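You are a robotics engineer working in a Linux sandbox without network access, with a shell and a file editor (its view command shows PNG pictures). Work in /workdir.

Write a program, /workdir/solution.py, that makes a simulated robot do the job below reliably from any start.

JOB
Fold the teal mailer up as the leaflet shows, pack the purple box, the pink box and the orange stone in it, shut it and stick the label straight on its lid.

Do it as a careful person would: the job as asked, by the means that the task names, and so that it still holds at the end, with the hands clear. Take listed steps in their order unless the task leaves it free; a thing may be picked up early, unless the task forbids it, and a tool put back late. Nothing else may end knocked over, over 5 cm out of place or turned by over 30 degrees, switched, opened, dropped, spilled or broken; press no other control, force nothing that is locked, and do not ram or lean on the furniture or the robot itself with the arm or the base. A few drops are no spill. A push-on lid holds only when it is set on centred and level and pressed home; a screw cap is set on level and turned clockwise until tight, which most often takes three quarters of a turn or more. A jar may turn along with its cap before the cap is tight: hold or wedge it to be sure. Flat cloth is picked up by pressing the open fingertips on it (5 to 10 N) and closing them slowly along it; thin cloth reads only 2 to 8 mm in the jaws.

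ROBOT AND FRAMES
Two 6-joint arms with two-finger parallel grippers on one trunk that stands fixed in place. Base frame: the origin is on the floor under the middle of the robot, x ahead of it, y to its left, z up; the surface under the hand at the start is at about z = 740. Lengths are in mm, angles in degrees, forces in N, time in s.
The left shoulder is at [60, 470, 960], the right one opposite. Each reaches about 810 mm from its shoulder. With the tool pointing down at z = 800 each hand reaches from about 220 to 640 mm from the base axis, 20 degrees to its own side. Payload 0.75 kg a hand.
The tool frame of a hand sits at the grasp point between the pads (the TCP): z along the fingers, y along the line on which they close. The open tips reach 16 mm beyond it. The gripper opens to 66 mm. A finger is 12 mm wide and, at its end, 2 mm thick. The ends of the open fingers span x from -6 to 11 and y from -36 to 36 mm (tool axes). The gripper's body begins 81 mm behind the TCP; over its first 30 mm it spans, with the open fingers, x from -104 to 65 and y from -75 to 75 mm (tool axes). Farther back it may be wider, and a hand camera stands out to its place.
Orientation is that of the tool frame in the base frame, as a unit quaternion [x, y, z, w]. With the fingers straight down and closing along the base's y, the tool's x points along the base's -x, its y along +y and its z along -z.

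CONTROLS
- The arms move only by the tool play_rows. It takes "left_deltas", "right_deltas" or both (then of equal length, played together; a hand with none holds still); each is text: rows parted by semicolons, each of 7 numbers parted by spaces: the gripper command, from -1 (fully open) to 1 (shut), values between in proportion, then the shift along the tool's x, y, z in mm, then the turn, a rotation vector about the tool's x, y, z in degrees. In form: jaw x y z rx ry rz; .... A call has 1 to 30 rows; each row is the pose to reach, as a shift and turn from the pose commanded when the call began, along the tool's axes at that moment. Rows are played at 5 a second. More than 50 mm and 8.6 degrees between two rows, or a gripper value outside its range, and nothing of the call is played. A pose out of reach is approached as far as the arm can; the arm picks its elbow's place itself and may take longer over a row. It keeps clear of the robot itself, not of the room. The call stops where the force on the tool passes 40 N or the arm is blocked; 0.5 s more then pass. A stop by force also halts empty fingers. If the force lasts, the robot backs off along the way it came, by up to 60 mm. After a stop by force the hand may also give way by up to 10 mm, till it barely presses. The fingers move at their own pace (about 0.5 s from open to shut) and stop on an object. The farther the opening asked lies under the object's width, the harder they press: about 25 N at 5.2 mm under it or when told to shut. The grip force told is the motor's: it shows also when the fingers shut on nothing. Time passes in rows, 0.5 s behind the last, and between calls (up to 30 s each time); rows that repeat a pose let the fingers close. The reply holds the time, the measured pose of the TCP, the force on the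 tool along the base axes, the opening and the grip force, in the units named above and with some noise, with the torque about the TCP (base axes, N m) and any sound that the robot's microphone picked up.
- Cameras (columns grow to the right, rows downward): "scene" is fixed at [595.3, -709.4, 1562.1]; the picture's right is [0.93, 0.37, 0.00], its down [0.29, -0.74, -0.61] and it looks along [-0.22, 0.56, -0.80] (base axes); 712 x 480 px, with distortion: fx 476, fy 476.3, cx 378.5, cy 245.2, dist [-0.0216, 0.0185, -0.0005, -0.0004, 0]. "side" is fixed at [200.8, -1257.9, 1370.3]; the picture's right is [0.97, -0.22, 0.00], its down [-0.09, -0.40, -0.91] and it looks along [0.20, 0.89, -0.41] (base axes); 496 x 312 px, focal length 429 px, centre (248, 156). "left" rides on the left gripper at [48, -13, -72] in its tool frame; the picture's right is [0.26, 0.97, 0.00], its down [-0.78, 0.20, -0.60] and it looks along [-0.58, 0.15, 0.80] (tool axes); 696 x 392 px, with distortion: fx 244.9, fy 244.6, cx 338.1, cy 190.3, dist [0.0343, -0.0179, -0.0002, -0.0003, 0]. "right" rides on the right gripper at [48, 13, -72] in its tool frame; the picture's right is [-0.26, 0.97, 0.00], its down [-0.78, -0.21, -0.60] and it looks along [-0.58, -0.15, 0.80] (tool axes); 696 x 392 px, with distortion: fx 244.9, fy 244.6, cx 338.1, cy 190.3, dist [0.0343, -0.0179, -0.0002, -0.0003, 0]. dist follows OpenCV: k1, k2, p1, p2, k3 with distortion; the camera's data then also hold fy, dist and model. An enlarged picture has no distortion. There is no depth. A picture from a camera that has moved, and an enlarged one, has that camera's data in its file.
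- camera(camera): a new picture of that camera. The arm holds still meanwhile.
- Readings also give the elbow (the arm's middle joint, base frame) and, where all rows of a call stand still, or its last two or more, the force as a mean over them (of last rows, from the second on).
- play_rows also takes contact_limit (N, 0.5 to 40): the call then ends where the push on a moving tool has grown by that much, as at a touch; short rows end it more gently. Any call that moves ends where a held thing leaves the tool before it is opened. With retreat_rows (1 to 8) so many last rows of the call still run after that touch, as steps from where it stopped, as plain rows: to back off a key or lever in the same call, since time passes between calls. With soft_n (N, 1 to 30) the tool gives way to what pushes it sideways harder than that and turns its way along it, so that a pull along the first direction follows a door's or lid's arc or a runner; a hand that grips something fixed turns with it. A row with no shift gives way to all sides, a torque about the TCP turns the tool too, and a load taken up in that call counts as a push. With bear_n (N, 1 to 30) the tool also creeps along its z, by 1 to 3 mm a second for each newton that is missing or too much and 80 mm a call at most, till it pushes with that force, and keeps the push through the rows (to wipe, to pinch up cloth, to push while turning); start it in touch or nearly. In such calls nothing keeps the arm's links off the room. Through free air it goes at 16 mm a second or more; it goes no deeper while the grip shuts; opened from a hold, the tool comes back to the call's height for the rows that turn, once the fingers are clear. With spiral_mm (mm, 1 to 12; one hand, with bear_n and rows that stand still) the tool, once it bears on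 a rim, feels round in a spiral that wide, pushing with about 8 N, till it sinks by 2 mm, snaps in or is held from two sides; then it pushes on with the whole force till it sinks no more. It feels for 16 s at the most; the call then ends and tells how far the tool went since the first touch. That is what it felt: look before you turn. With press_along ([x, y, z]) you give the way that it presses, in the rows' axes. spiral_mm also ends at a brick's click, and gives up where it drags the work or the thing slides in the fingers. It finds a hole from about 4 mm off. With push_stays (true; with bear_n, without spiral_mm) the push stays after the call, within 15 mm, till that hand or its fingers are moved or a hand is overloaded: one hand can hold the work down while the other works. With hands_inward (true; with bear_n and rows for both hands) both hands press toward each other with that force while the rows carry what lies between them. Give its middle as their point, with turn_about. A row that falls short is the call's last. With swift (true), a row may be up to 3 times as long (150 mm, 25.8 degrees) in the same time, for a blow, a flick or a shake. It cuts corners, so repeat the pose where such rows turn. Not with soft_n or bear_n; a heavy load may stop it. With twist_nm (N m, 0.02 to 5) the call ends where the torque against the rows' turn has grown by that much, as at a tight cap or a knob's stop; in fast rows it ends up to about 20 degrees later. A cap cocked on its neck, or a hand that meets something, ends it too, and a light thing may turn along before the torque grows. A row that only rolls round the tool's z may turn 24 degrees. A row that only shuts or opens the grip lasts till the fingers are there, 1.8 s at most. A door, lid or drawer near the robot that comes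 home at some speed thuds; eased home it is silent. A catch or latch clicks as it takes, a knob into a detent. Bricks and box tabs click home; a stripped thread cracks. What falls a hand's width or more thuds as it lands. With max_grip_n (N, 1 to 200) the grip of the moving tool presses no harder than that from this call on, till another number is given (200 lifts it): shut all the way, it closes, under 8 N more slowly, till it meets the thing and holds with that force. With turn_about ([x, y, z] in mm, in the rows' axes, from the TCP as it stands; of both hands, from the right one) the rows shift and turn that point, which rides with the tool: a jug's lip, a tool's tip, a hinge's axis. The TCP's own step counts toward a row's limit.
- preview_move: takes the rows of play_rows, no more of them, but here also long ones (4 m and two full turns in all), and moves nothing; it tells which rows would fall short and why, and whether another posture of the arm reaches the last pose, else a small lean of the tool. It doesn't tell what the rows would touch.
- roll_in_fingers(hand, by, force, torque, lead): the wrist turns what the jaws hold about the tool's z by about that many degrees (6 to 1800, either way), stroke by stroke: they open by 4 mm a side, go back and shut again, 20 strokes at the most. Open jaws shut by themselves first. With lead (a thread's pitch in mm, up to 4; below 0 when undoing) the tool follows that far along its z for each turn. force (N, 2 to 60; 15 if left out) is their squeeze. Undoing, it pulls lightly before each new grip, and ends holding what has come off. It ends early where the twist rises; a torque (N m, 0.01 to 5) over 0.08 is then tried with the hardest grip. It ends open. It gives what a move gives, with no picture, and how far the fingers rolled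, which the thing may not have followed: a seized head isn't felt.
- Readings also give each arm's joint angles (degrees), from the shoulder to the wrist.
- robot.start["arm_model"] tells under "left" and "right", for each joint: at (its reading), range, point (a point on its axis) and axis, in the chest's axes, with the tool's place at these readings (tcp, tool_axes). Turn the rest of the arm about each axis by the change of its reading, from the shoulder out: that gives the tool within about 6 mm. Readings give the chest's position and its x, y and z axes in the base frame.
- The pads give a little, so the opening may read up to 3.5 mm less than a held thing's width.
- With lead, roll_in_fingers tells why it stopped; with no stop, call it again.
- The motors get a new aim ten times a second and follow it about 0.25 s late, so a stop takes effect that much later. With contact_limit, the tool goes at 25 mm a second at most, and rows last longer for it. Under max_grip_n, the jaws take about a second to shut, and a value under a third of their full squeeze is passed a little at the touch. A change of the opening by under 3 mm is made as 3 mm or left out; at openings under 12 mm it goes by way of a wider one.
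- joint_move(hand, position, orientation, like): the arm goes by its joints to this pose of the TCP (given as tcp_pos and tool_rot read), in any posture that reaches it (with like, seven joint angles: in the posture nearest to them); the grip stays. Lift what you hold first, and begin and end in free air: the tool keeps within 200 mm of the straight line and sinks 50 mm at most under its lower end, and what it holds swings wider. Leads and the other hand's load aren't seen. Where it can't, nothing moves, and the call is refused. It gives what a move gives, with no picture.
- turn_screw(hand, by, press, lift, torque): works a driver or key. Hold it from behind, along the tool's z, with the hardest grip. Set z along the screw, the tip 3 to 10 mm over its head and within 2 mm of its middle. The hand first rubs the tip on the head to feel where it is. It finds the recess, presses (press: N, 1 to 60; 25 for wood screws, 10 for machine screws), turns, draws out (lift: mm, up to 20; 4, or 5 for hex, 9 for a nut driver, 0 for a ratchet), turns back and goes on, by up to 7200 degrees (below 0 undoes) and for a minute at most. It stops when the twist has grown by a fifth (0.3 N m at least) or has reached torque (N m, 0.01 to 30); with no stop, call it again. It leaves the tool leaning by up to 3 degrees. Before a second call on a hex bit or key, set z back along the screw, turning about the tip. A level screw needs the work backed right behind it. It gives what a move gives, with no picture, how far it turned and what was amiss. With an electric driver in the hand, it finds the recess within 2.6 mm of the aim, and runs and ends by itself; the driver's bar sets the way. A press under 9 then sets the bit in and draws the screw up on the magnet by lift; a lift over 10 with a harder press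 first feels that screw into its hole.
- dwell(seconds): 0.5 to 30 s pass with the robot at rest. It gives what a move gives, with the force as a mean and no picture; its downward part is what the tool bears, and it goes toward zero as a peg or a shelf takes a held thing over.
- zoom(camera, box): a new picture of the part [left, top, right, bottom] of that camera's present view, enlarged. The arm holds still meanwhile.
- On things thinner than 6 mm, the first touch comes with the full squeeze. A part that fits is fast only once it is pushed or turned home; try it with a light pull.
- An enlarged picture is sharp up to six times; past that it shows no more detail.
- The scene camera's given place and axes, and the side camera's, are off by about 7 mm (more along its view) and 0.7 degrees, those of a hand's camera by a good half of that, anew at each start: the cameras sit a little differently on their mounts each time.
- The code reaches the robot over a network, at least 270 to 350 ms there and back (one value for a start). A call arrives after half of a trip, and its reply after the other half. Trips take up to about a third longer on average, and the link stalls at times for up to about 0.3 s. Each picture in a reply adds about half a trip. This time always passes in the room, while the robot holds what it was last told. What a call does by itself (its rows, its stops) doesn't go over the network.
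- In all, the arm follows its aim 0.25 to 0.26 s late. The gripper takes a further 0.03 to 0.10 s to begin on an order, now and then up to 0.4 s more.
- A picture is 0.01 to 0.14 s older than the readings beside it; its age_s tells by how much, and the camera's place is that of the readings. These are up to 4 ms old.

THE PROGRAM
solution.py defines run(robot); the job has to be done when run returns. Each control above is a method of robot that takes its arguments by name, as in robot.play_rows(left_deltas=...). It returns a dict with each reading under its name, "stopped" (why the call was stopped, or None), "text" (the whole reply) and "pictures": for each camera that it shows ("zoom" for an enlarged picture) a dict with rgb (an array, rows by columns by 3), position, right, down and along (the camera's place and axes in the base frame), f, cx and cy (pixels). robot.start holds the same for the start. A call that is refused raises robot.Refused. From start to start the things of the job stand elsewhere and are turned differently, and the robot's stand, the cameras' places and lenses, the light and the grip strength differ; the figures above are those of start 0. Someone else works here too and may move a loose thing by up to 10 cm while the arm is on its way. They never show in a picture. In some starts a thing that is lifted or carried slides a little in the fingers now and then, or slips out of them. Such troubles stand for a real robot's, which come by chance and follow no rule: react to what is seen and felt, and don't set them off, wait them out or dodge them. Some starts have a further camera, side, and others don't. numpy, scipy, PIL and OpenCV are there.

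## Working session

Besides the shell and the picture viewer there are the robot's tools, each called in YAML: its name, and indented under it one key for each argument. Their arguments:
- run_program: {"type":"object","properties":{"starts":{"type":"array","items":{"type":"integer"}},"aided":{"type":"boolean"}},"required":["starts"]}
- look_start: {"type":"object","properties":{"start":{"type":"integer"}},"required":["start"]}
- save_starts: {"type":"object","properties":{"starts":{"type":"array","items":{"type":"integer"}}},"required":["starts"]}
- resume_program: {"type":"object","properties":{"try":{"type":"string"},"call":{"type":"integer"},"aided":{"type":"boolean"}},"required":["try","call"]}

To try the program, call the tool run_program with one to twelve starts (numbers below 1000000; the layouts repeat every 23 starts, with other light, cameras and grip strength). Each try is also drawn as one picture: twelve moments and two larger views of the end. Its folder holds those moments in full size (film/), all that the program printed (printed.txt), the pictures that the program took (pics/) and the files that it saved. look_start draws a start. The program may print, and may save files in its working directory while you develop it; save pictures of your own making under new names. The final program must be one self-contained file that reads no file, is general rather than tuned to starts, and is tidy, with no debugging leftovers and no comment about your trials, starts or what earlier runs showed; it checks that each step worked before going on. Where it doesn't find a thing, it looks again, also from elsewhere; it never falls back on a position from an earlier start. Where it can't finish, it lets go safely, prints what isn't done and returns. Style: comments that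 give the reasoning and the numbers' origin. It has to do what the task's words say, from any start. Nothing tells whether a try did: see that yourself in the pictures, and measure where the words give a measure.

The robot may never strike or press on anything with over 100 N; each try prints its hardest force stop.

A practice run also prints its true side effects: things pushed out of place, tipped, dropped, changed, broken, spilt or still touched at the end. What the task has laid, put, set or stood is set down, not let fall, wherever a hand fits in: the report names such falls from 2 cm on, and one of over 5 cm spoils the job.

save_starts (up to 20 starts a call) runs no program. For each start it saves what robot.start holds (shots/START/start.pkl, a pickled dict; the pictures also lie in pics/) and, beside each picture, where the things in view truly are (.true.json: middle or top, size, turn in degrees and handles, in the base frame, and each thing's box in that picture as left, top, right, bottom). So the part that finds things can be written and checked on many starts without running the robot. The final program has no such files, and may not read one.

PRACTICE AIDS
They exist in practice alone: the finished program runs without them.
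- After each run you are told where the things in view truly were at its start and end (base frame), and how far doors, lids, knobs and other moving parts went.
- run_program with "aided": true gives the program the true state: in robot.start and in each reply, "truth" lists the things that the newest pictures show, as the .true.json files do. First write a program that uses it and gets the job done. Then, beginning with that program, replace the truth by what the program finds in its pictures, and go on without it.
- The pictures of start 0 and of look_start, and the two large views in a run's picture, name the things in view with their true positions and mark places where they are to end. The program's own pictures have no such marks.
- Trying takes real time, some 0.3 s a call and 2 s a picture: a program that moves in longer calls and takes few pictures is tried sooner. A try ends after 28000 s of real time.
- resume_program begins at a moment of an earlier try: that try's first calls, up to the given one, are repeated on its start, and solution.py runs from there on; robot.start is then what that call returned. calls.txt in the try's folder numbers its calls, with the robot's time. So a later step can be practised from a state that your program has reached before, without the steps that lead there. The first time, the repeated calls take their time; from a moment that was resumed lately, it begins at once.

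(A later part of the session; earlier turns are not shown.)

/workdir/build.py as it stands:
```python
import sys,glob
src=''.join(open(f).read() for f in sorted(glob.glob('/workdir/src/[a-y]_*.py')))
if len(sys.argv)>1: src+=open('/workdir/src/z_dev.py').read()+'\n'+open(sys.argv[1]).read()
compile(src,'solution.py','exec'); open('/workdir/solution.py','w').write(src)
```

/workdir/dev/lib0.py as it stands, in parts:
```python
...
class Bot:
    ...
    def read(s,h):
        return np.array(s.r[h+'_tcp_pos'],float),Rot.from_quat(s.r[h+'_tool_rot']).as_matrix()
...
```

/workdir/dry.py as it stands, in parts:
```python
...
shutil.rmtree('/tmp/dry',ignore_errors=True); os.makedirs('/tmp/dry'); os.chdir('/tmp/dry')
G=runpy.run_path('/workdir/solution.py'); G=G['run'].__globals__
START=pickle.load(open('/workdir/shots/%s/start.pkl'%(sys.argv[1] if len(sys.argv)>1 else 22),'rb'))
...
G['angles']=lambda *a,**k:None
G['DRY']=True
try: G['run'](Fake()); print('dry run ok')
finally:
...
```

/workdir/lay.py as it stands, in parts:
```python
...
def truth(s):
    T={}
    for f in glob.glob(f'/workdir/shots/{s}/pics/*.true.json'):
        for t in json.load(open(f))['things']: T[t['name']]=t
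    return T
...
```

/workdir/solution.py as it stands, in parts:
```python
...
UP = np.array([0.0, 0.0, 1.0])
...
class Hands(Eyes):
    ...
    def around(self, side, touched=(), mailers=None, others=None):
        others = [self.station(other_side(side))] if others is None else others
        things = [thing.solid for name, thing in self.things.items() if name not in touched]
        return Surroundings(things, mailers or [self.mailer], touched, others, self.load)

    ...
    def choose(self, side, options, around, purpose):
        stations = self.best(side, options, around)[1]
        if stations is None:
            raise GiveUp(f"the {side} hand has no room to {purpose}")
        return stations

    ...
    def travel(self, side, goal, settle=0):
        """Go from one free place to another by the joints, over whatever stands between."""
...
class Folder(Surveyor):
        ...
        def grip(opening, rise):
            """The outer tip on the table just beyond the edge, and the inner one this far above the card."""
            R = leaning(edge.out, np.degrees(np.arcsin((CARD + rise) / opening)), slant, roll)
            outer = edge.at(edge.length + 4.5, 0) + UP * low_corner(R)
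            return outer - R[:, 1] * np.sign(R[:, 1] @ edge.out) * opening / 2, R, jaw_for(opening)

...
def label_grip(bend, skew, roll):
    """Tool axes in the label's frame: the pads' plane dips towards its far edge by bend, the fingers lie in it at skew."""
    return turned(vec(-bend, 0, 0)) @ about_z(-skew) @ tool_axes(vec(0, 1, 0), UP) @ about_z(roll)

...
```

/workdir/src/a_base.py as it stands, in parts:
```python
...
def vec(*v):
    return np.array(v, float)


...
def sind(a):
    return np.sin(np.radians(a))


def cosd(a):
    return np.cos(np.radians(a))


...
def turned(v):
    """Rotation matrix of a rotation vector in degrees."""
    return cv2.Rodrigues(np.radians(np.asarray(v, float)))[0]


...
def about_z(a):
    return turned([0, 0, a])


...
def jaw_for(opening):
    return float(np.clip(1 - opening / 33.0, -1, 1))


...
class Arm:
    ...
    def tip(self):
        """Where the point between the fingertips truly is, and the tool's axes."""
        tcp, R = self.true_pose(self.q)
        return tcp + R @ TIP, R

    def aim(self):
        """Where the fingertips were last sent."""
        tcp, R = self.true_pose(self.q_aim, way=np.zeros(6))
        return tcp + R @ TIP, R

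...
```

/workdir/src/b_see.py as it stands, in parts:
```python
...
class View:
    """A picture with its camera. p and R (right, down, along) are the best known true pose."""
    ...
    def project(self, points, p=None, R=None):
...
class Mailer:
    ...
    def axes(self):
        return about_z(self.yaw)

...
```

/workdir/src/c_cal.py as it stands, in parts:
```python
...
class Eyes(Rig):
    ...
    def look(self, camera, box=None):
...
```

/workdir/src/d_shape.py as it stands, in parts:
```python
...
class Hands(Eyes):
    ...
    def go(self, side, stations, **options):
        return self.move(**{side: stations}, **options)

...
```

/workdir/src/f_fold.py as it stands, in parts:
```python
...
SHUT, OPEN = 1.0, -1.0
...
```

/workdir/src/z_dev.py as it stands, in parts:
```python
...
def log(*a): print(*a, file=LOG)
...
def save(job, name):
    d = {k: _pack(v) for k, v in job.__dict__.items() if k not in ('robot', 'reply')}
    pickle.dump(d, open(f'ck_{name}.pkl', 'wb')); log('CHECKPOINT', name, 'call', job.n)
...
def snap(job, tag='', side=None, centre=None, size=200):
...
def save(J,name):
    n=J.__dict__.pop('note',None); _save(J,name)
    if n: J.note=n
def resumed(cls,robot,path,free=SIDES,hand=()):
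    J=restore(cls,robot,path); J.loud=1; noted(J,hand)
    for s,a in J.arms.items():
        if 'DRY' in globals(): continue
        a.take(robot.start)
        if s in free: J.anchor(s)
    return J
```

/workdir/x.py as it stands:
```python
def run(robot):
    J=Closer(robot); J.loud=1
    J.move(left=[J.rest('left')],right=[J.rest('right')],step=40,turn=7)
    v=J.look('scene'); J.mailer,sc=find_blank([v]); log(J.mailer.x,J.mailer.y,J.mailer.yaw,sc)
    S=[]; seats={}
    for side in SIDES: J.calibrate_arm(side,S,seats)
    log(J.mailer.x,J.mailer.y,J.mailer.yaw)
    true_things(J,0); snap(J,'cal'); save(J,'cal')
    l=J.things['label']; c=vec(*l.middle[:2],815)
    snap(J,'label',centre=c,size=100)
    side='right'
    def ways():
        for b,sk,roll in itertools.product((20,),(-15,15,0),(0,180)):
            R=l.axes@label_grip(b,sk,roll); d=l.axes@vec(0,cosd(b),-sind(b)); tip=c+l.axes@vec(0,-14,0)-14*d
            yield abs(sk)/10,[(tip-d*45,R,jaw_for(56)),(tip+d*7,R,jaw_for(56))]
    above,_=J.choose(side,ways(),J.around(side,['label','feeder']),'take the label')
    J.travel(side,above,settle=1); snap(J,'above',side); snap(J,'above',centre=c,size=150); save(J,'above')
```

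```bash
cd /workdir && sed -i 's/itertools.product((20,),(-15,15,0),(0,180))/itertools.product((20,25,30),(-15,15,0,30),(0,180))/; s/yield abs(sk)\/10,/yield abs(sk)\/10+b,/' x.py && python3 - <<'E'
s=open('/workdir/dry.py').read()
s=s.replace("G['DRY']=True","G['DRY']=True\nG['calibrate']=lambda arms,m,S,seats:(m,[])")
open('/workdir/dry.py','w').write(s)
E
python3 build.py x.py && python3 dry.py 0 -v | cut -c1-200
```

```text
dry run ok
390.0 60.0 -100.0 1.1694149536932459
left [] [0.0, 0.0, 0.0, 0.0, 0.0, 0.0, 0.0, 0.0, 0.0, 0.0, 0.0, 0.0, 0.0, 0.0, 0.0, 0.0, 0.0, 0.0, 0.0, 0.0, 0.0, 0.0, 0.0, 0.0, 0.0, 0.0, 0.0, 0.0, 0.0, 0.0]
right [] [0.0, 0.0, 0.0, 0.0, 0.0, 0.0, 0.0, 0.0, 0.0, 0.0, 0.0, 0.0, 0.0, 0.0, 0.0, 0.0, 0.0, 0.0, 0.0, 0.0, 0.0, 0.0, 0.0, 0.0, 0.0, 0.0, 0.0, 0.0, 0.0, 0.0]
390.0 60.0 -100.0
CHECKPOINT cal call 34
   plan take the label r room 52 at [401. 114.  77.] z [0.1, 0.94, -0.33] x [1.0, -0.1, 0.1] gap 24 n 2
CHECKPOINT above call 39
```

run_program:
  starts: [0]
  aided: true

```text
start 0: the program ran to its end; ended at 95 s after 40 calls; force stops 0; side effects: none; picture: runs/074_start0/film.png
truly, at the start (base frame, mm): teal mailer middle [381.0, 49.0, 741.0], turned -98.0 degrees; purple box middle [580.0, 199.0, 748.0], turned 20.0 degrees; teal mailer inside top [385.0, 48.0, 743.0], turned -98.0 degrees; pink box middle [355.0, -234.0, 748.0], turned 34.0 degrees; orange stone middle [581.0, -182.0, 749.0], turned 150.0 degrees; label middle [453.0, -355.0, 815.0], turned -90.0 degrees; teal mailer front wall middle [301.0, 59.0, 741.0], turned to -0.0 degrees (shut 90.0, open 0.0); teal mailer left front ear middle [316.0, 171.0, 741.0], turned to -0.0 degrees (shut 90.0, open 0.0); teal mailer left outer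 wall middle [397.0, 170.0, 741.0], turned to -0.0 degrees (shut 90.0, open 0.0); teal mailer back wall middle [462.0, 38.0, 741.0], turned to -0.0 degrees (shut 90.0, open 0.0); teal mailer right front ear middle [287.0, -53.0, 741.0], turned to -0.0 degrees (shut 90.0, open 0.0); teal mailer right outer wall middle [365.0, -73.0, 741.0], turned to -0.0 degrees (shut 90.0, open 0.0); teal mailer left wall top middle [401.0, 202.0, 741.0], turned to 0.0 degrees (shut 90.0, open 0.0); teal mailer left back ear middle [475.0, 150.0, 741.0], turned to 0.0 degrees (shut 90.0, open 0.0); teal mailer right inner wall middle [357.0, -136.0, 741.0], turned to 0.0 degrees (shut 90.0, open 0.0); teal mailer right wall top middle [361.0, -105.0, 741.0], turned to 0.0 degrees (shut 90.0, open 0.0)
truly, at the end (base frame, mm): teal mailer middle [381.0, 49.0, 741.0], turned -98.0 degrees; purple box middle [580.0, 199.0, 748.0], turned 20.0 degrees; teal mailer inside top [385.0, 48.0, 743.0], turned -98.0 degrees; pink box middle [355.0, -234.0, 748.0], turned 34.0 degrees; orange stone middle [581.0, -182.0, 749.0], turned 150.0 degrees; label middle [453.0, -355.0, 815.0], turned -90.0 degrees; label feeder middle [490.0, -355.0, 777.0], turned -90.0 degrees; teal mailer right inner wall middle [357.0, -136.0, 741.0], turned to 0.0 degrees (shut 90.0, open 0.0); teal mailer right wall top middle [361.0, -105.0, 741.0], turned to 0.0 degrees (shut 90.0, open 0.0); teal mailer right outer wall middle [365.0, -73.0, 741.0], turned to -0.0 degrees (shut 90.0, open 0.0); teal mailer right back ear middle [446.0, -74.0, 741.0], turned to 0.0 degrees (shut 90.0, open 0.0); teal mailer right front ear middle [287.0, -53.0, 741.0], turned to -0.0 degrees (shut 90.0, open 0.0); teal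 mailer right lid wing middle [528.0, -75.0, 741.0], turned to 0.0 degrees (shut 90.0, open 0.0); teal mailer left inner wall middle [405.0, 234.0, 741.0], turned to 0.0 degrees (shut 90.0, open 0.0); teal mailer left wall top middle [401.0, 202.0, 741.0], turned to 0.0 degrees (shut 90.0, open 0.0); teal mailer left front ear middle [316.0, 171.0, 741.0], turned to -0.0 degrees (shut 90.0, open 0.0)
truly, parts that move: teal mailer front wall turns from 90 (shut) to 0 (open) degrees: -0 at the start, -0 to -0 on the way, -0 at the end; teal mailer left front ear turns from 90 (shut) to 0 (open) degrees: -0 at the start, -0 to -0 on the way, -0 at the end; teal mailer left outer wall turns from 90 (shut) to 0 (open) degrees: -0 at the start, -0 to -0 on the way, -0 at the end; teal mailer back wall turns from 90 (shut) to 0 (open) degrees: -0 at the start, -0 to -0 on the way, -0 at the end; teal mailer right front ear turns from 90 (shut) to 0 (open) degrees: -0 at the start, -0 to -0 on the way, -0 at the end; teal mailer right outer wall turns from 90 (shut) to 0 (open) degrees: -0 at the start, -0 to -0 on the way, -0 at the end; teal mailer left wall top turns from 90 (shut) to 0 (open) degrees: 0 at the start, 0 to 0 on the way, 0 at the end; teal mailer left back ear turns from 90 (shut) to 0 (open) degrees: 0 at the start, 0 to 0 on the way, 0 at the end
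```

```bash
cd /workdir && W=260 ./L 2 800
```

```text
/workdir/runs/074_start0
390.0 60.0 -100.0 1.1935848204201491
left [0.4 1.  0.7 0.5 0.5 0.6 0.4] [-0.0, 0.3, -0.3, 0.6, -0.7, 1.7, 0.0, 0.0, -0.0, -0.1, -0.0, -0.2, -0.0, -0.0, -0.0, 0.0, -0.0, 0.1, -0.0, -0.0, 1.2, -0.1, 0.2, -0.0, -1.3, -0.2, -5.7, 0.1, 0.2, -0.2]
right [0.4 1.  0.7 0.5 0.5 0.6 0.4 1.1 0.9 0.5 0.7 0.6 0.7 0.6] [0.9, 0.0, 0.2, -5.3, 0.8, -2.5, 0.0, 0.0, 0.0, 0.1, -0.0, 0.1, -0.0, -0.0, -0.0, -0.0, -0.1, 0.1, -1.5, -0.7, -0.5, 0.2, 0.2, 0.1, -4.5, -1.9, 1.9, 0.4, -0.4, 0.2]
381.2754316492701 41.480070718123926 -98.13099174690306
34 cal T: [381.0, 49.0, 741.0] -98.0 0 {}
CHECKPOINT cal call 34
35 label T: [381.0, 49.0, 741.0] -98.0 0 {}
   plan take the label r room 53 at [385. 107.  77.] z [0.13, 0.94, -0.33] x [1.0, -0.1, 0.1] gap 24 n 2
39 above T: [381.0, 49.0, 741.0] -98.0 0 {}
40 above T: [381.0, 49.0, 741.0] -98.0 0 {}
CHECKPOINT above call 40
```

View /workdir/m.png

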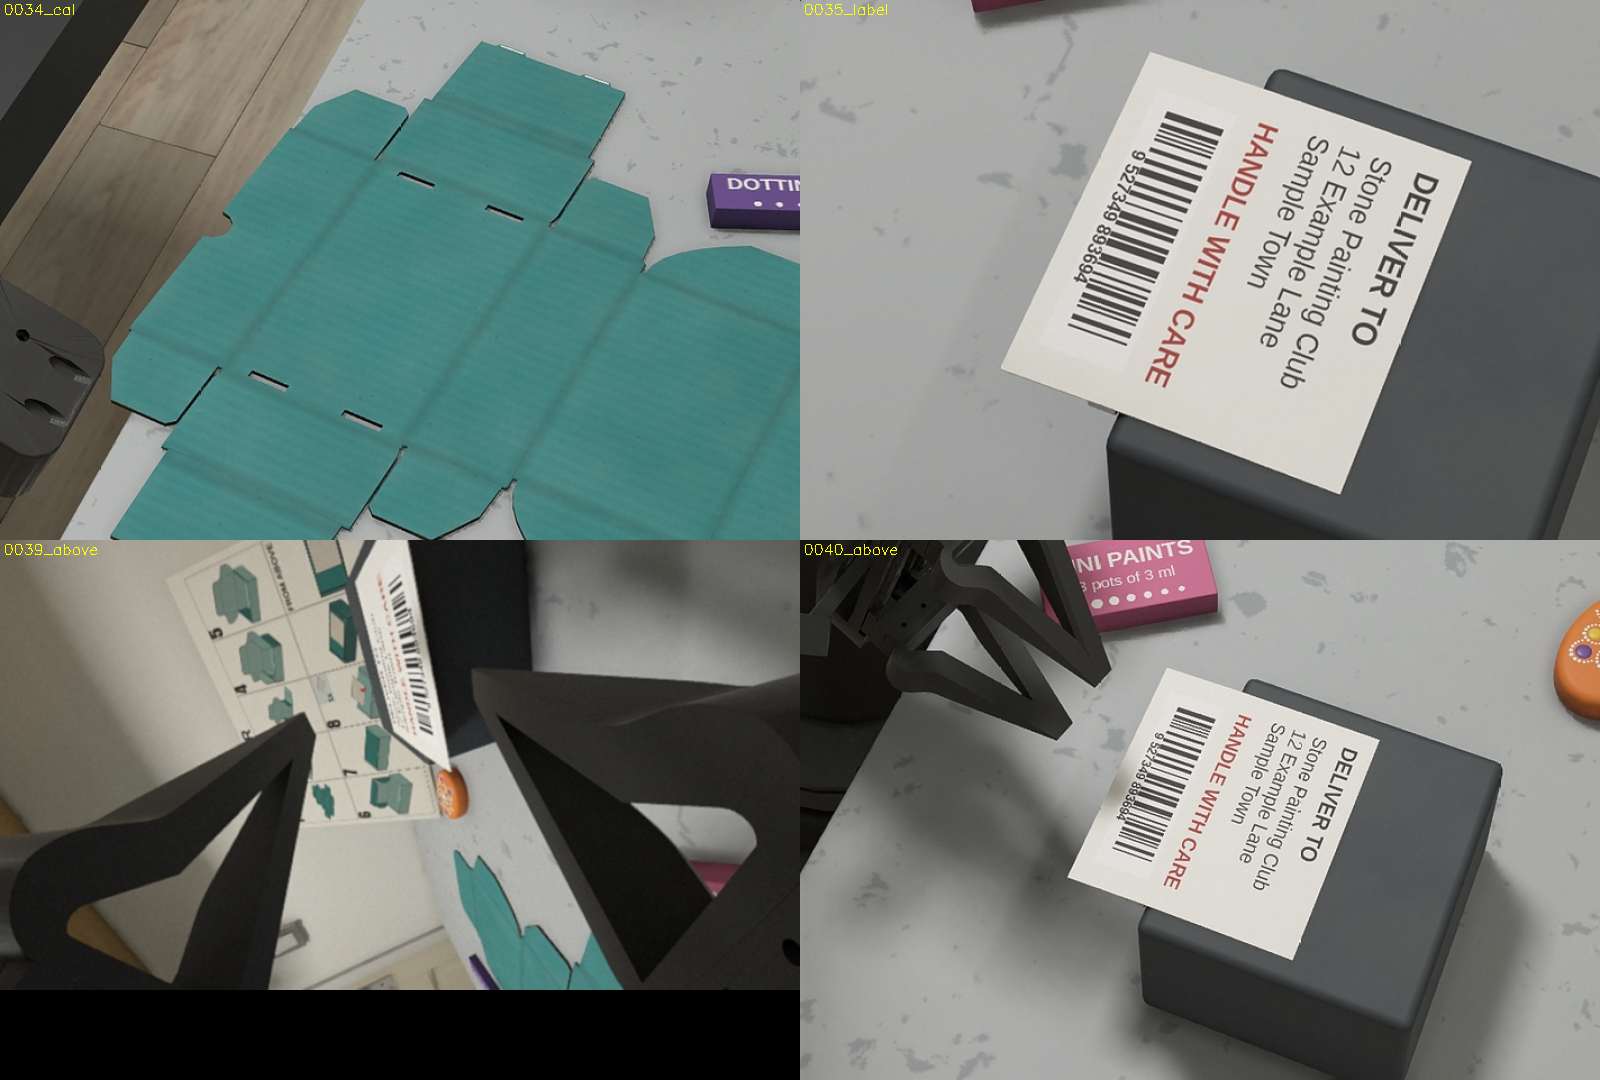

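```bash
cd /workdir && cat > x.py <<'E'
def lab(J,tag,c,size=130,side=None):
    snap(J,tag,side,centre=c,size=size)
    t=J.truth.get('label'); f=J.truth['label feeder']
    if t and not side: log('    label',t['centre'],t['yaw'],t['tilt'],t['foot_top_z'],f['centre'],f['tilt'])
    return np.linalg.norm(vec(*f['centre'])-(490,-355,777))
def run(robot):
    J=resumed(Closer,robot,'074_start0/ck_above.pkl')
    l=J.things['label']; side='right'; arm=J.arms[side]
    c=vec(*l.middle[:2],815); R=arm.aim()[1]; b=20
    d=l.axes@vec(0,cosd(b),-sind(b)); tip=c+l.axes@vec(4,-14,0)-16*d
    J.go(side,[(tip,R,jaw_for(30))],step=8,settle=1); lab(J,'at',c); lab(J,'at',c,side=side)
    J.go(side,[(tip,R,SHUT)]*5,max_grip_n=200); log('opening',arm.opening); lab(J,'pinch',c)
    save(J,'pinched')
    for k in range(1,9):
        J.go(side,[(tip+l.axes@vec(0,-6*k,-2),R)],step=3,free=False)
        log(k,'opening',arm.opening,l.axes.T@arm.force,l.axes.T@(arm.tip()[0]-c))
        if lab(J,'pull',c)>4: break
    save(J,'peeled')
E
python3 build.py x.py && python3 dry.py 0 -v | cut -c1-200 | tail -3
```

```text
    label [453.0, -355.0, 815.0] -90.0 0 [814.0, 816.0] [490.0, -355.0, 777.0] 0
CHECKPOINT peeled call 61
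```

resume_program:
  try: "074_start0"
  call: 40
  aided: true

```text
start 0: the program ran to its end; ended at 109 s after 14 calls; force stops 0; side effects: parcel label is still touched; picture: runs/075_start0/film.png
truly, at the start (base frame, mm): teal mailer middle [381.0, 49.0, 741.0], turned -98.0 degrees; purple box middle [580.0, 199.0, 748.0], turned 20.0 degrees; teal mailer inside top [385.0, 48.0, 743.0], turned -98.0 degrees; pink box middle [355.0, -234.0, 748.0], turned 34.0 degrees; orange stone middle [581.0, -182.0, 749.0], turned 150.0 degrees; label middle [453.0, -355.0, 815.0], turned -90.0 degrees; teal mailer front wall middle [301.0, 59.0, 741.0], turned to -0.0 degrees (shut 90.0, open 0.0); teal mailer left front ear middle [316.0, 171.0, 741.0], turned to -0.0 degrees (shut 90.0, open 0.0); teal mailer left outer wall middle [397.0, 170.0, 741.0], turned to -0.0 degrees (shut 90.0, open 0.0); teal mailer back wall middle [462.0, 38.0, 741.0], turned to -0.0 degrees (shut 90.0, open 0.0); teal mailer right front ear middle [287.0, -53.0, 741.0], turned to -0.0 degrees (shut 90.0, open 0.0); teal mailer right outer wall middle [365.0, -73.0, 741.0], turned to -0.0 degrees (shut 90.0, open 0.0); teal mailer left wall top middle [401.0, 202.0, 741.0], turned to 0.0 degrees (shut 90.0, open 0.0); teal mailer left back ear middle [475.0, 150.0, 741.0], turned to 0.0 degrees (shut 90.0, open 0.0); teal mailer right inner wall middle [357.0, -136.0, 741.0], turned to 0.0 degrees (shut 90.0, open 0.0); teal mailer right wall top middle [361.0, -105.0, 741.0], turned to 0.0 degrees (shut 90.0, open 0.0)
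truly, at the end (base frame, mm): teal mailer middle [381.0, 49.0, 741.0], turned -98.0 degrees; purple box middle [580.0, 199.0, 748.0], turned 20.0 degrees; teal mailer inside top [385.0, 48.0, 743.0], turned -98.0 degrees; pink box middle [355.0, -234.0, 748.0], turned 34.0 degrees; orange stone middle [581.0, -182.0, 749.0], turned 150.0 degrees; label middle [443.0, -356.0, 820.0], turned -89.0 degrees; label feeder middle [480.0, -355.0, 777.0], turned -89.0 degrees; teal mailer right inner wall middle [357.0, -136.0, 741.0], turned to 0.0 degrees (shut 90.0, open 0.0); teal mailer right wall top middle [361.0, -105.0, 741.0], turned to 0.0 degrees (shut 90.0, open 0.0); teal mailer right outer wall middle [365.0, -73.0, 741.0], turned to -0.0 degrees (shut 90.0, open 0.0); teal mailer right back ear middle [446.0, -74.0, 741.0], turned to 0.0 degrees (shut 90.0, open 0.0); teal mailer right lid wing middle [528.0, -75.0, 741.0], turned to 0.0 degrees (shut 90.0, open 0.0); teal mailer right front ear middle [287.0, -53.0, 741.0], turned to -0.0 degrees (shut 90.0, open 0.0); teal mailer left inner wall middle [405.0, 234.0, 741.0], turned to 0.0 degrees (shut 90.0, open 0.0); mailer leaflet middle [752.0, -311.0, 873.0], turned -89.0 degrees; teal mailer left wall top middle [401.0, 202.0, 741.0], turned to 0.0 degrees (shut 90.0, open 0.0)
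truly, parts that move: teal mailer front wall turns from 90 (shut) to 0 (open) degrees: -0 at the start, -0 to -0 on the way, -0 at the end; teal mailer left front ear turns from 90 (shut) to 0 (open) degrees: -0 at the start, -0 to -0 on the way, -0 at the end; teal mailer left outer wall turns from 90 (shut) to 0 (open) degrees: -0 at the start, -0 to -0 on the way, -0 at the end; teal mailer back wall turns from 90 (shut) to 0 (open) degrees: -0 at the start, -0 to -0 on the way, -0 at the end; teal mailer right front ear turns from 90 (shut) to 0 (open) degrees: -0 at the start, -0 to -0 on the way, -0 at the end; teal mailer right outer wall turns from 90 (shut) to 0 (open) degrees: -0 at the start, -0 to -0 on the way, -0 at the end; teal mailer left wall top turns from 90 (shut) to 0 (open) degrees: 0 at the start, 0 to 0 on the way, 0 at the end; teal mailer left back ear turns from 90 (shut) to 0 (open) degrees: 0 at the start, 0 to 0 on the way, 0 at the end
```

```bash
cd /workdir && W=260 ./L 3 540
```

```text
/workdir/runs/075_start0
45 at T: [381.0, 49.0, 741.0] -98.0 0 {}
    label [453.0, -355.0, 815.0] -90.0 0 [814.0, 816.0] [490.0, -355.0, 777.0] 0
46 at T: [381.0, 49.0, 741.0] -98.0 0 {}
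opening 0.0
48 pinch T: [381.0, 49.0, 741.0] -98.0 0 {}
    label [453.0, -355.0, 821.0] -90.0 0 [814.0, 827.0] [490.0, -355.0, 777.0] 0
CHECKPOINT pinched call 48
1 opening 0.0 [-3.2 11.6  0.2] [  3.9 -32.3   3.3]
50 pull T: [381.0, 49.0, 741.0] -98.0 0 {}
    label [453.0, -355.0, 820.0] -90.0 0 [814.0, 826.0] [490.0, -355.0, 777.0] 0
2 opening 0.0 [-2.9 15.  -2.2] [  4.6 -35.9   3.5]
52 pull T: [381.0, 49.0, 741.0] -98.0 0 {}
    label [450.0, -355.0, 820.0] -90.0 0 [814.0, 826.0] [487.0, -355.0, 777.0] 0
3 opening 0.0 [-2.  11.8 -1.7] [  5.3 -43.4   3.4]
54 pull T: [381.0, 49.0, 741.0] -98.0 0 {}
    label [443.0, -356.0, 820.0] -89.0 0 [814.0, 826.0] [480.0, -355.0, 777.0] 0
CHECKPOINT peeled call 54
```

View /workdir/m.png

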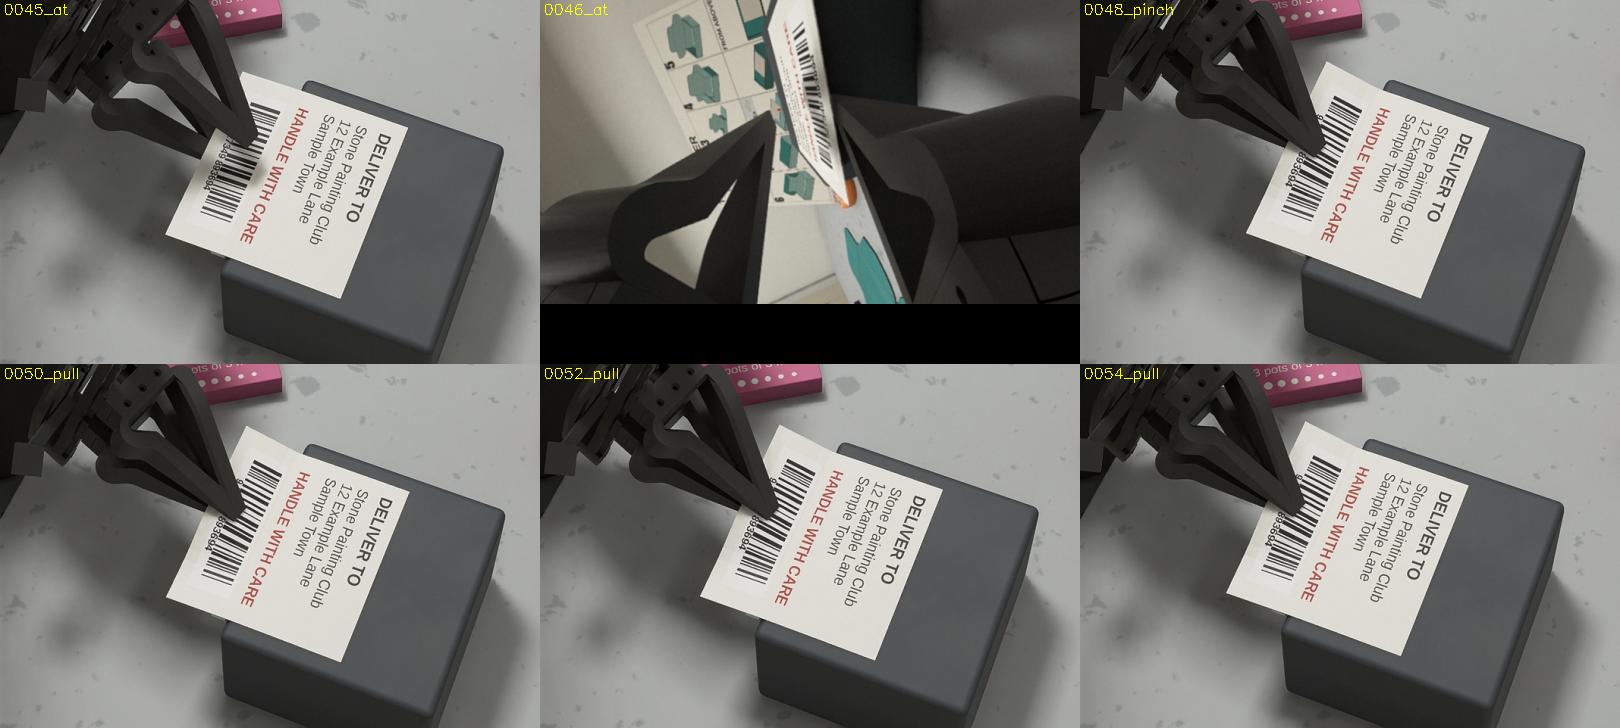

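```bash
cd /workdir && cat > x.py <<'E'
def lab(J,tag,c,size=110,side=None):
    snap(J,tag,side,centre=c+UP*15,size=size)
    t=J.truth.get('label'); f=J.truth['label feeder']
    if t and not side: log('    label',t['centre'],t['yaw'],t['tilt'],t['foot_top_z'],f['centre'],f['tilt'])
    return f['tilt']>2 or np.linalg.norm(vec(*f['centre'])-(490,-355,777))>8
def run(robot):
    J=resumed(Closer,robot,'074_start0/ck_above.pkl')
    l=J.things['label']; side='right'; arm=J.arms[side]
    c=vec(*l.middle[:2],815); R=arm.aim()[1]; b=20
    d=l.axes@vec(0,cosd(b),-sind(b))
    def st(k): log(k,'opening',arm.opening,l.axes.T@arm.force,l.axes.T@(arm.tip()[0]-c))
    # corner
    tip=c+l.axes@vec(-42,-10,0)-20*d
    J.go(side,[(tip-40*d,R,jaw_for(30)),(tip,R,jaw_for(30))],step=8,settle=1)
    J.go(side,[(tip,R,SHUT)]*5,max_grip_n=200); st('pinch'); lab(J,'corner',c)
    for k in range(1,9):
        J.go(side,[(tip+l.axes@vec(1.0*k,2*k,6*k),R)],step=3,free=False); st(k)
        if lab(J,'lift',c): break
    else:
        save(J,'peeled'); return
    J.go(side,[(tip,R)],step=4,free=False); J.go(side,[(tip,R,jaw_for(30))]*3+[(tip-40*d,R)],step=8); lab(J,'off',c)
    # steep
    f=J.truth['label']['centre']; c=vec(*f[:2],815)
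    def ways():
        for sk,roll in itertools.product((-45,-30,30,45,-15,15),(0,180)):
            out=[]
            for b in (30,30,45,60,75,90,100):
                R=l.axes@label_grip(b,sk,roll); d=l.axes@vec(0,cosd(b),-sind(b)); out.append((c+l.axes@vec(0,-10,0)-19*d,R,SHUT if len(out)>1 else jaw_for(36)))
            out[0]=(out[0][0]-l.axes@vec(0,35,-20),)+out[0][1:]
            yield abs(sk)/10,out
    above,grip,*arc=J.choose(side,ways(),J.around(side,['label','feeder']),'take the label')
    J.travel(side,above); J.go(side,[grip],step=8,settle=1); J.go(side,[grip[:2]+(SHUT,)]*5); st('pinch'); lab(J,'steep',c)
    for s in arc:
        J.go(side,[s],turn=4,free=False); st('arc')
        if lab(J,'arc',c): return
    for k in range(1,9):
        J.go(side,[(s[0]+l.axes@vec(0,6*k,6*k),s[1])],step=3,free=False); st(k)
        if lab(J,'lift',c): break
    save(J,'peeled')
E
python3 build.py x.py && sed -i "s/^G\['DRY'\]=True/G['DRY']=True/" dry.py && python3 - <<'E'
import subprocess
s=open('/workdir/solution.py').read()
open('/workdir/solution.py','w').write(s.replace("if lab(J,'lift',c): break\n    else","if k>2: break\n    else"))
print(subprocess.run('python3 dry.py 0 -v | grep -v "label \\[" | cut -c1-200 | tail -22',shell=True,capture_output=True,text=True,cwd='/workdir').stdout)
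open('/workdir/solution.py','w').write(s)
E
```

```text
dry run ok
pinch opening 2.4 [ 1.9 -0.9  3.1] [-42.  -28.8   6.8]
1 opening 2.4 [ 1.9 -0.9  3.1] [-41.  -26.8  12.8]
2 opening 2.4 [ 1.9 -0.9  3.1] [-40.  -24.8  18.8]
3 opening 2.4 [ 1.9 -0.9  3.1] [-39.  -22.8  24.8]
   plan take the label r room 62 at [386. 101.  84.] z [0.14, 0.86, -0.48] x [1.0, -0.1, 0.1] gap 46 n 7
pinch opening 2.4 [ 1.9 -0.9  3.1] [  0.  -26.5   9.5]
arc opening 2.4 [ 1.9 -0.9  3.1] [  0.  -23.5  13.4]
arc opening 2.4 [ 1.9 -0.9  3.1] [ -0.  -19.5  16.5]
arc opening 2.4 [ 1.9 -0.9  3.1] [ -0.  -14.9  18.4]
arc opening 2.4 [ 1.9 -0.9  3.1] [ 0.1 -9.9 19. ]
arc opening 2.4 [ 1.9 -0.9  3.1] [ 0.2 -6.6 18.8]
1 opening 2.4 [ 1.9 -0.9  3.1] [ 0.2 -0.6 24.8]
2 opening 2.4 [ 1.9 -0.9  3.1] [ 0.2  5.4 30.8]
3 opening 2.4 [ 1.9 -0.9  3.1] [ 0.2 11.4 36.8]
4 opening 2.4 [ 1.9 -0.9  3.1] [ 0.2 17.4 42.8]
5 opening 2.4 [ 1.9 -0.9  3.1] [ 0.2 23.4 48.8]
6 opening 2.4 [ 1.9 -0.9  3.1] [ 0.2 29.4 54.8]
7 opening 2.4 [ 1.9 -0.9  3.1] [ 0.3 35.4 60.8]
8 opening 2.4 [ 1.9 -0.9  3.1] [ 0.3 41.4 66.8]
CHECKPOINT peeled call 79
```

resume_program:
  try: "074_start0"
  call: 40
  aided: true

```text
start 0: the program ran to its end; ended at 119 s after 22 calls; force stops 0; side effects: parcel label is still touched; picture: runs/076_start0/film.png
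truly, at the start (base frame, mm): teal mailer middle [381.0, 49.0, 741.0], turned -98.0 degrees; purple box middle [580.0, 199.0, 748.0], turned 20.0 degrees; teal mailer inside top [385.0, 48.0, 743.0], turned -98.0 degrees; pink box middle [355.0, -234.0, 748.0], turned 34.0 degrees; orange stone middle [581.0, -182.0, 749.0], turned 150.0 degrees; label middle [453.0, -355.0, 815.0], turned -90.0 degrees; teal mailer front wall middle [301.0, 59.0, 741.0], turned to -0.0 degrees (shut 90.0, open 0.0); teal mailer left front ear middle [316.0, 171.0, 741.0], turned to -0.0 degrees (shut 90.0, open 0.0); teal mailer left outer wall middle [397.0, 170.0, 741.0], turned to -0.0 degrees (shut 90.0, open 0.0); teal mailer back wall middle [462.0, 38.0, 741.0], turned to -0.0 degrees (shut 90.0, open 0.0); teal mailer right front ear middle [287.0, -53.0, 741.0], turned to -0.0 degrees (shut 90.0, open 0.0); teal mailer right outer wall middle [365.0, -73.0, 741.0], turned to -0.0 degrees (shut 90.0, open 0.0); teal mailer left wall top middle [401.0, 202.0, 741.0], turned to 0.0 degrees (shut 90.0, open 0.0); teal mailer left back ear middle [475.0, 150.0, 741.0], turned to 0.0 degrees (shut 90.0, open 0.0); teal mailer right inner wall middle [357.0, -136.0, 741.0], turned to 0.0 degrees (shut 90.0, open 0.0); teal mailer right wall top middle [361.0, -105.0, 741.0], turned to 0.0 degrees (shut 90.0, open 0.0)
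truly, at the end (base frame, mm): teal mailer middle [381.0, 49.0, 741.0], turned -98.0 degrees; purple box middle [580.0, 199.0, 748.0], turned 20.0 degrees; teal mailer inside top [385.0, 48.0, 743.0], turned -98.0 degrees; pink box middle [355.0, -234.0, 748.0], turned 34.0 degrees; orange stone middle [581.0, -182.0, 749.0], turned 150.0 degrees; label middle [463.0, -364.0, 852.0], turned -95.0 degrees; label feeder middle [490.0, -355.0, 777.0], turned -90.0 degrees; teal mailer right inner wall middle [357.0, -136.0, 741.0], turned to 0.0 degrees (shut 90.0, open 0.0); teal mailer right wall top middle [361.0, -105.0, 741.0], turned to 0.0 degrees (shut 90.0, open 0.0); teal mailer right back ear middle [446.0, -74.0, 741.0], turned to 0.0 degrees (shut 90.0, open 0.0); teal mailer right outer wall middle [365.0, -73.0, 741.0], turned to -0.0 degrees (shut 90.0, open 0.0); teal mailer right lid wing middle [528.0, -75.0, 741.0], turned to 0.0 degrees (shut 90.0, open 0.0); mailer leaflet middle [752.0, -311.0, 873.0], turned -89.0 degrees; teal mailer right front ear middle [287.0, -53.0, 741.0], turned to -0.0 degrees (shut 90.0, open 0.0); teal mailer left inner wall middle [405.0, 234.0, 741.0], turned to 0.0 degrees (shut 90.0, open 0.0); teal mailer left wall top middle [401.0, 202.0, 741.0], turned to 0.0 degrees (shut 90.0, open 0.0)
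truly, parts that move: teal mailer front wall turns from 90 (shut) to 0 (open) degrees: -0 at the start, -0 to -0 on the way, -0 at the end; teal mailer left front ear turns from 90 (shut) to 0 (open) degrees: -0 at the start, -0 to -0 on the way, -0 at the end; teal mailer left outer wall turns from 90 (shut) to 0 (open) degrees: -0 at the start, -0 to -0 on the way, -0 at the end; teal mailer back wall turns from 90 (shut) to 0 (open) degrees: -0 at the start, -0 to -0 on the way, -0 at the end; teal mailer right front ear turns from 90 (shut) to 0 (open) degrees: -0 at the start, -0 to -0 on the way, -0 at the end; teal mailer right outer wall turns from 90 (shut) to 0 (open) degrees: -0 at the start, -0 to -0 on the way, -0 at the end; teal mailer left wall top turns from 90 (shut) to 0 (open) degrees: 0 at the start, 0 to 0 on the way, 0 at the end; teal mailer left back ear turns from 90 (shut) to 0 (open) degrees: 0 at the start, 0 to 0 on the way, 0 at the end
```

```bash
cd /workdir && W=260 ./L 3 540 | grep -v " T: "
```

```text
/workdir/runs/076_start0
pinch opening 0.0 [-1.7 -2.5 -0.1] [-43.3 -30.1   5.1]
    label [453.0, -355.0, 822.0] -90.0 2 [814.0, 829.0] [490.0, -355.0, 777.0] 0
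1 opening 0.0 [-2.1 -3.5 -4.3] [-42.6 -30.3   9.4]
    label [453.0, -355.0, 824.0] -90.0 11 [814.0, 834.0] [490.0, -355.0, 777.0] 0
2 opening 0.0 [-2.5  1.5 -3.8] [-39.6 -25.5  17.7]
    label [457.0, -358.0, 829.0] -91.0 15 [815.0, 842.0] [490.0, -355.0, 777.0] 0
3 opening 0.0 [-1.2  1.  -4.4] [-38.8 -22.9  23.7]
    label [459.0, -359.0, 832.0] -91.0 21 [815.0, 848.0] [490.0, -355.0, 777.0] 0
4 opening 0.0 [-0.4  0.6 -3. ] [-36.9 -22.1  28.7]
    label [459.0, -361.0, 835.0] -92.0 25 [815.0, 854.0] [490.0, -355.0, 777.0] 0
5 opening 0.0 [-1.9  1.1 -4.3] [-36.2 -20.7  34. ]
    label [459.0, -361.0, 838.0] -92.0 29 [815.0, 862.0] [490.0, -355.0, 777.0] 0
6 opening 0.0 [-1.   0.8 -4.1] [-34.4 -18.4  41.3]
    label [460.0, -363.0, 843.0] -94.0 35 [815.0, 872.0] [490.0, -355.0, 777.0] 0
7 opening 0.0 [-2.4  1.5 -4.6] [-34.4 -16.1  47.3]
    label [461.0, -363.0, 847.0] -95.0 37 [816.0, 879.0] [490.0, -355.0, 777.0] 0
8 opening 0.0 [-2.9  1.5 -4.3] [-33.  -14.2  52.7]
    label [463.0, -364.0, 852.0] -95.0 37 [821.0, 884.0] [490.0, -355.0, 777.0] 0
CHECKPOINT peeled call 62
```

View /workdir/m.png

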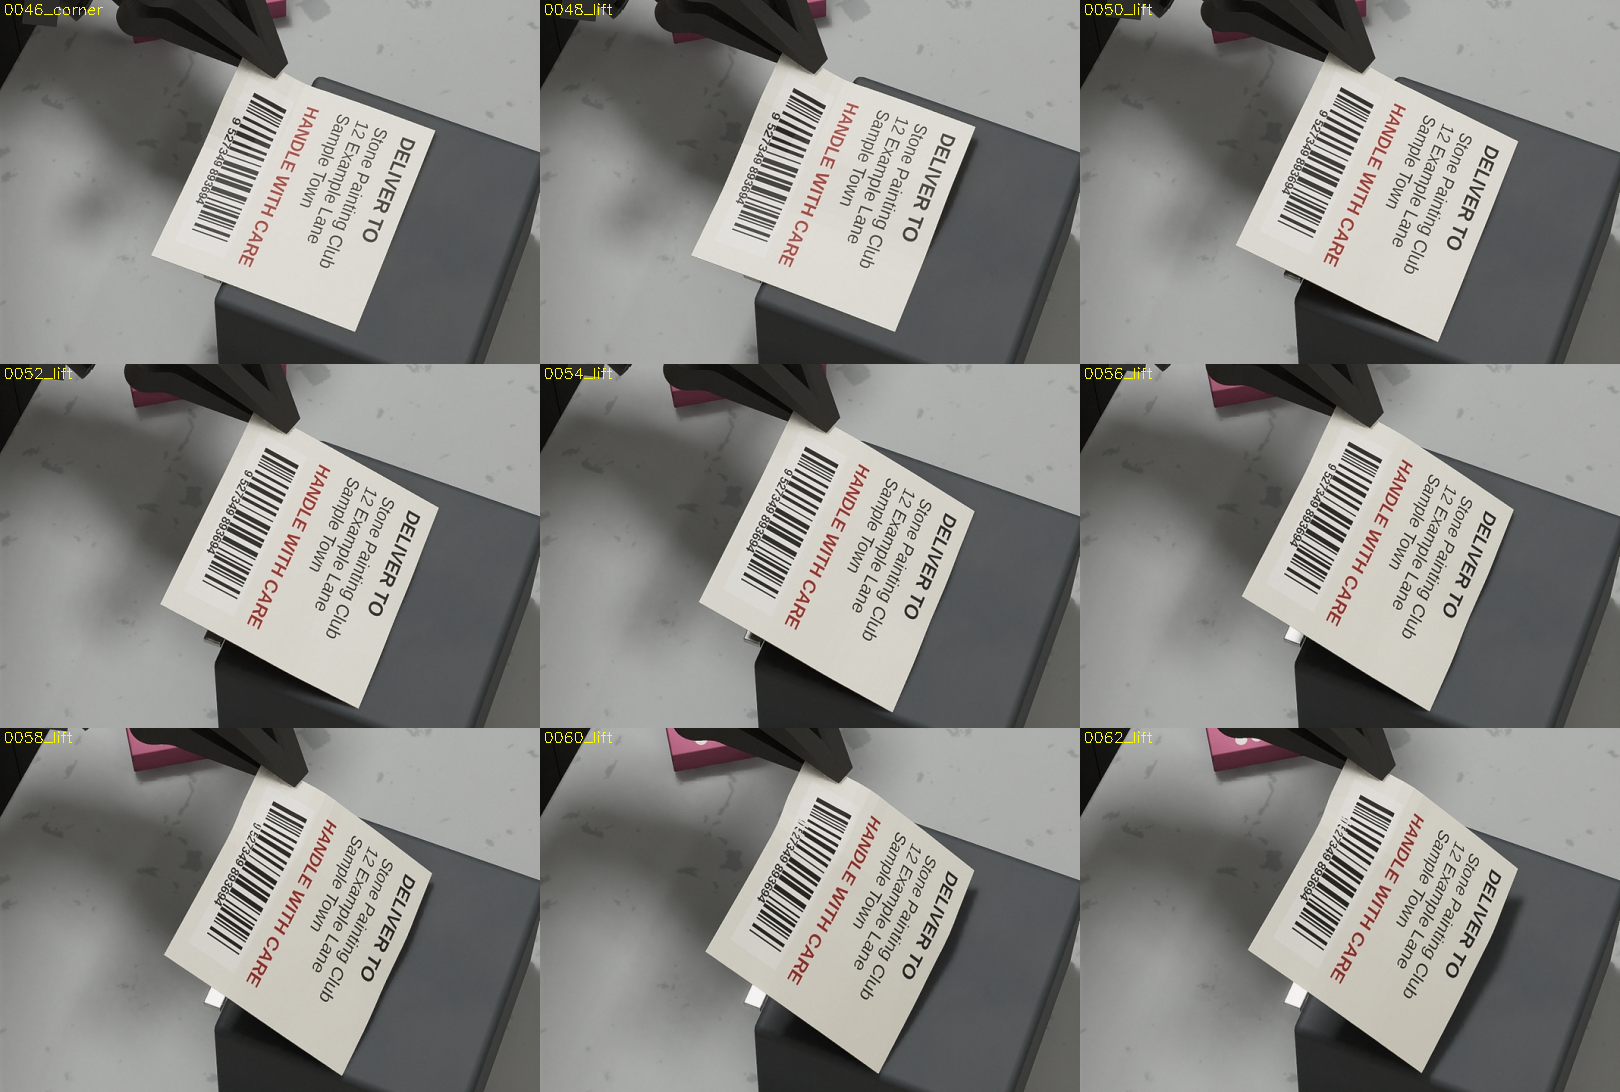

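```bash
cd /workdir && cat > x.py <<'E'
def lab(J,tag,c,size=110,side=None):
    snap(J,tag,side,centre=c,size=size)
    t=J.truth.get('label')
    if t and not side: log('    label',t['centre'],t['yaw'],t['tilt'],t['foot_top_z'],{k:v for k,v in t.items() if k not in ('centre','yaw','tilt','foot_top_z','size','name','n','box')})
def run(robot):
    J=resumed(Closer,robot,'076_start0/ck_peeled.pkl')
    side='right'; arm=J.arms[side]; tip,R=arm.aim(); A=about_z(-90)
    def st(k): log(k,'opening',arm.opening,A.T@arm.force,arm.tip()[0])
    J.go(side,[(tip+UP*50,R)])
    p=vec(420,-60,900)
    R0=turned(A[:,0]*20)@R
    for b,cant in ((20,0),(0,0),(-15,0),(0,20),(0,-20),(45,0)):
        Q=turned(A[:,1]*cant)@turned(-A[:,0]*b)@R0
        try: J.go(side,[(p,Q)],step=20)
        except GiveUp as e: log(e); continue
        st((b,cant)); lab(J,f'b{b}c{cant}',p+A@vec(40,30,-15))
        if 'DRY' not in globals():
            sv=View(robot.start['pictures']['side']) if 'side' in robot.start.get('pictures',{}) else J.look('side')
            u=sv.project(p+A@vec(40,30,-15)); v=J.look('side',[u[0]-45,u[1]-30,u[0]+45,u[1]+30]); cv2.imwrite(f's/{J.n:04d}_side.png',v.rgb[...,::-1])
    save(J,'over')
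E
python3 build.py x.py && python3 dry.py 0 -v | grep -v "label \[" | cut -c1-200 | tail -22
```

```text
dry run ok
(20, 0) opening 2.4 [-2.9  1.5 -4.3] [420. -60. 900.]
(0, 0) opening 2.4 [-2.9  1.5 -4.3] [420. -60. 900.]
(-15, 0) opening 2.4 [-2.9  1.5 -4.3] [420. -60. 900.]
(0, 20) opening 2.4 [-2.9  1.5 -4.3] [420. -60. 900.]
(0, -20) opening 2.4 [-2.9  1.5 -4.3] [420. -60. 900.]
(45, 0) opening 2.4 [-2.9  1.5 -4.3] [420. -60. 900.]
CHECKPOINT over call 75
```

resume_program:
  try: "076_start0"
  call: 62
  aided: true

```text
start 0: the program ran to its end; ended at 145 s after 27 calls; force stops 0; side effects: parcel label is still touched; picture: runs/077_start0/film.png
truly, at the start (base frame, mm): teal mailer middle [381.0, 49.0, 741.0], turned -98.0 degrees; purple box middle [580.0, 199.0, 748.0], turned 20.0 degrees; teal mailer inside top [385.0, 48.0, 743.0], turned -98.0 degrees; pink box middle [355.0, -234.0, 748.0], turned 34.0 degrees; orange stone middle [581.0, -182.0, 749.0], turned 150.0 degrees; label middle [453.0, -355.0, 815.0], turned -90.0 degrees; teal mailer front wall middle [301.0, 59.0, 741.0], turned to -0.0 degrees (shut 90.0, open 0.0); teal mailer left front ear middle [316.0, 171.0, 741.0], turned to -0.0 degrees (shut 90.0, open 0.0); teal mailer left outer wall middle [397.0, 170.0, 741.0], turned to -0.0 degrees (shut 90.0, open 0.0); teal mailer back wall middle [462.0, 38.0, 741.0], turned to -0.0 degrees (shut 90.0, open 0.0); teal mailer right front ear middle [287.0, -53.0, 741.0], turned to -0.0 degrees (shut 90.0, open 0.0); teal mailer right outer wall middle [365.0, -73.0, 741.0], turned to -0.0 degrees (shut 90.0, open 0.0); teal mailer left wall top middle [401.0, 202.0, 741.0], turned to 0.0 degrees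 (shut 90.0, open 0.0); teal mailer left back ear middle [475.0, 150.0, 741.0], turned to 0.0 degrees (shut 90.0, open 0.0); teal mailer right inner wall middle [357.0, -136.0, 741.0], turned to 0.0 degrees (shut 90.0, open 0.0); teal mailer right wall top middle [361.0, -105.0, 741.0], turned to 0.0 degrees (shut 90.0, open 0.0)
truly, at the end (base frame, mm): teal mailer middle [381.0, 49.0, 741.0], turned -98.0 degrees; purple box middle [580.0, 199.0, 748.0], turned 20.0 degrees; teal mailer inside top [385.0, 48.0, 743.0], turned -98.0 degrees; pink box middle [355.0, -234.0, 748.0], turned 34.0 degrees; orange stone middle [581.0, -182.0, 749.0], turned 150.0 degrees; label middle [437.0, -101.0, 876.0], turned -95.0 degrees; teal mailer right back ear middle [446.0, -74.0, 741.0], turned to 0.0 degrees (shut 90.0, open 0.0); teal mailer right outer wall middle [365.0, -73.0, 741.0], turned to -0.0 degrees (shut 90.0, open 0.0); teal mailer right wall top middle [361.0, -105.0, 741.0], turned to 0.0 degrees (shut 90.0, open 0.0); teal mailer back wall middle [462.0, 38.0, 741.0], turned to -0.0 degrees (shut 90.0, open 0.0); teal mailer right inner wall middle [357.0, -136.0, 741.0], turned to 0.0 degrees (shut 90.0, open 0.0); teal mailer right lid wing middle [528.0, -75.0, 741.0], turned to 0.0 degrees (shut 90.0, open 0.0); teal mailer right front ear middle [287.0, -53.0, 741.0], turned to -0.0 degrees (shut 90.0, open 0.0); teal mailer lid middle [541.0, 28.0, 741.0], turned to -0.0 degrees (shut 90.0, open 0.0); teal mailer front wall middle [301.0, 59.0, 741.0], turned to -0.0 degrees (shut 90.0, open 0.0); teal mailer left back ear middle [475.0, 150.0, 741.0], turned to 0.0 degrees (shut 90.0, open 0.0)
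truly, parts that move: teal mailer front wall turns from 90 (shut) to 0 (open) degrees: -0 at the start, -0 to -0 on the way, -0 at the end; teal mailer left front ear turns from 90 (shut) to 0 (open) degrees: -0 at the start, -0 to -0 on the way, -0 at the end; teal mailer left outer wall turns from 90 (shut) to 0 (open) degrees: -0 at the start, -0 to -0 on the way, -0 at the end; teal mailer back wall turns from 90 (shut) to 0 (open) degrees: -0 at the start, -0 to -0 on the way, -0 at the end; teal mailer right front ear turns from 90 (shut) to 0 (open) degrees: -0 at the start, -0 to -0 on the way, -0 at the end; teal mailer right outer wall turns from 90 (shut) to 0 (open) degrees: -0 at the start, -0 to -0 on the way, -0 at the end; teal mailer left wall top turns from 90 (shut) to 0 (open) degrees: 0 at the start, 0 to 0 on the way, 0 at the end; teal mailer left back ear turns from 90 (shut) to 0 (open) degrees: 0 at the start, 0 to 0 on the way, 0 at the end
```

```bash
cd /workdir && W=260 ./L 4 400 | grep -v " T: "
```

```text
/workdir/runs/077_start0
(20, 0) opening 0.0 [ 5.  -2.2  0.8] [419.  -59.8 898.6]
    label [441.0, -101.0, 880.0] -95.0 37 [848.0, 912.0] {}
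(0, 0) opening 0.0 [ 3.4 -1.3  2.6] [420.5 -60.4 898.4]
    label [447.0, -101.0, 887.0] -93.0 23 [865.0, 909.0] {}
(-15, 0) opening 0.0 [ 4.6 -1.7  2.4] [418.6 -60.1 898.5]
    label [447.0, -101.0, 892.0] -91.0 13 [879.0, 906.0] {}
(0, 20) opening 0.0 [-6.3  2.3 -4.1] [420.  -60.4 897.7]
    label [446.0, -95.0, 865.0] -94.0 36 [833.0, 898.0] {}
(0, -20) opening 0.0 [ 0.1 -0.2  1.8] [419.6 -60.6 897.7]
    label [446.0, -104.0, 903.0] -93.0 21 [878.0, 929.0] {}
(45, 0) opening 0.0 [-0.9  0.4 -1.7] [421.9 -58.9 900.3]
    label [437.0, -102.0, 876.0] -95.0 55 [836.0, 916.0] {}
CHECKPOINT over call 89
```

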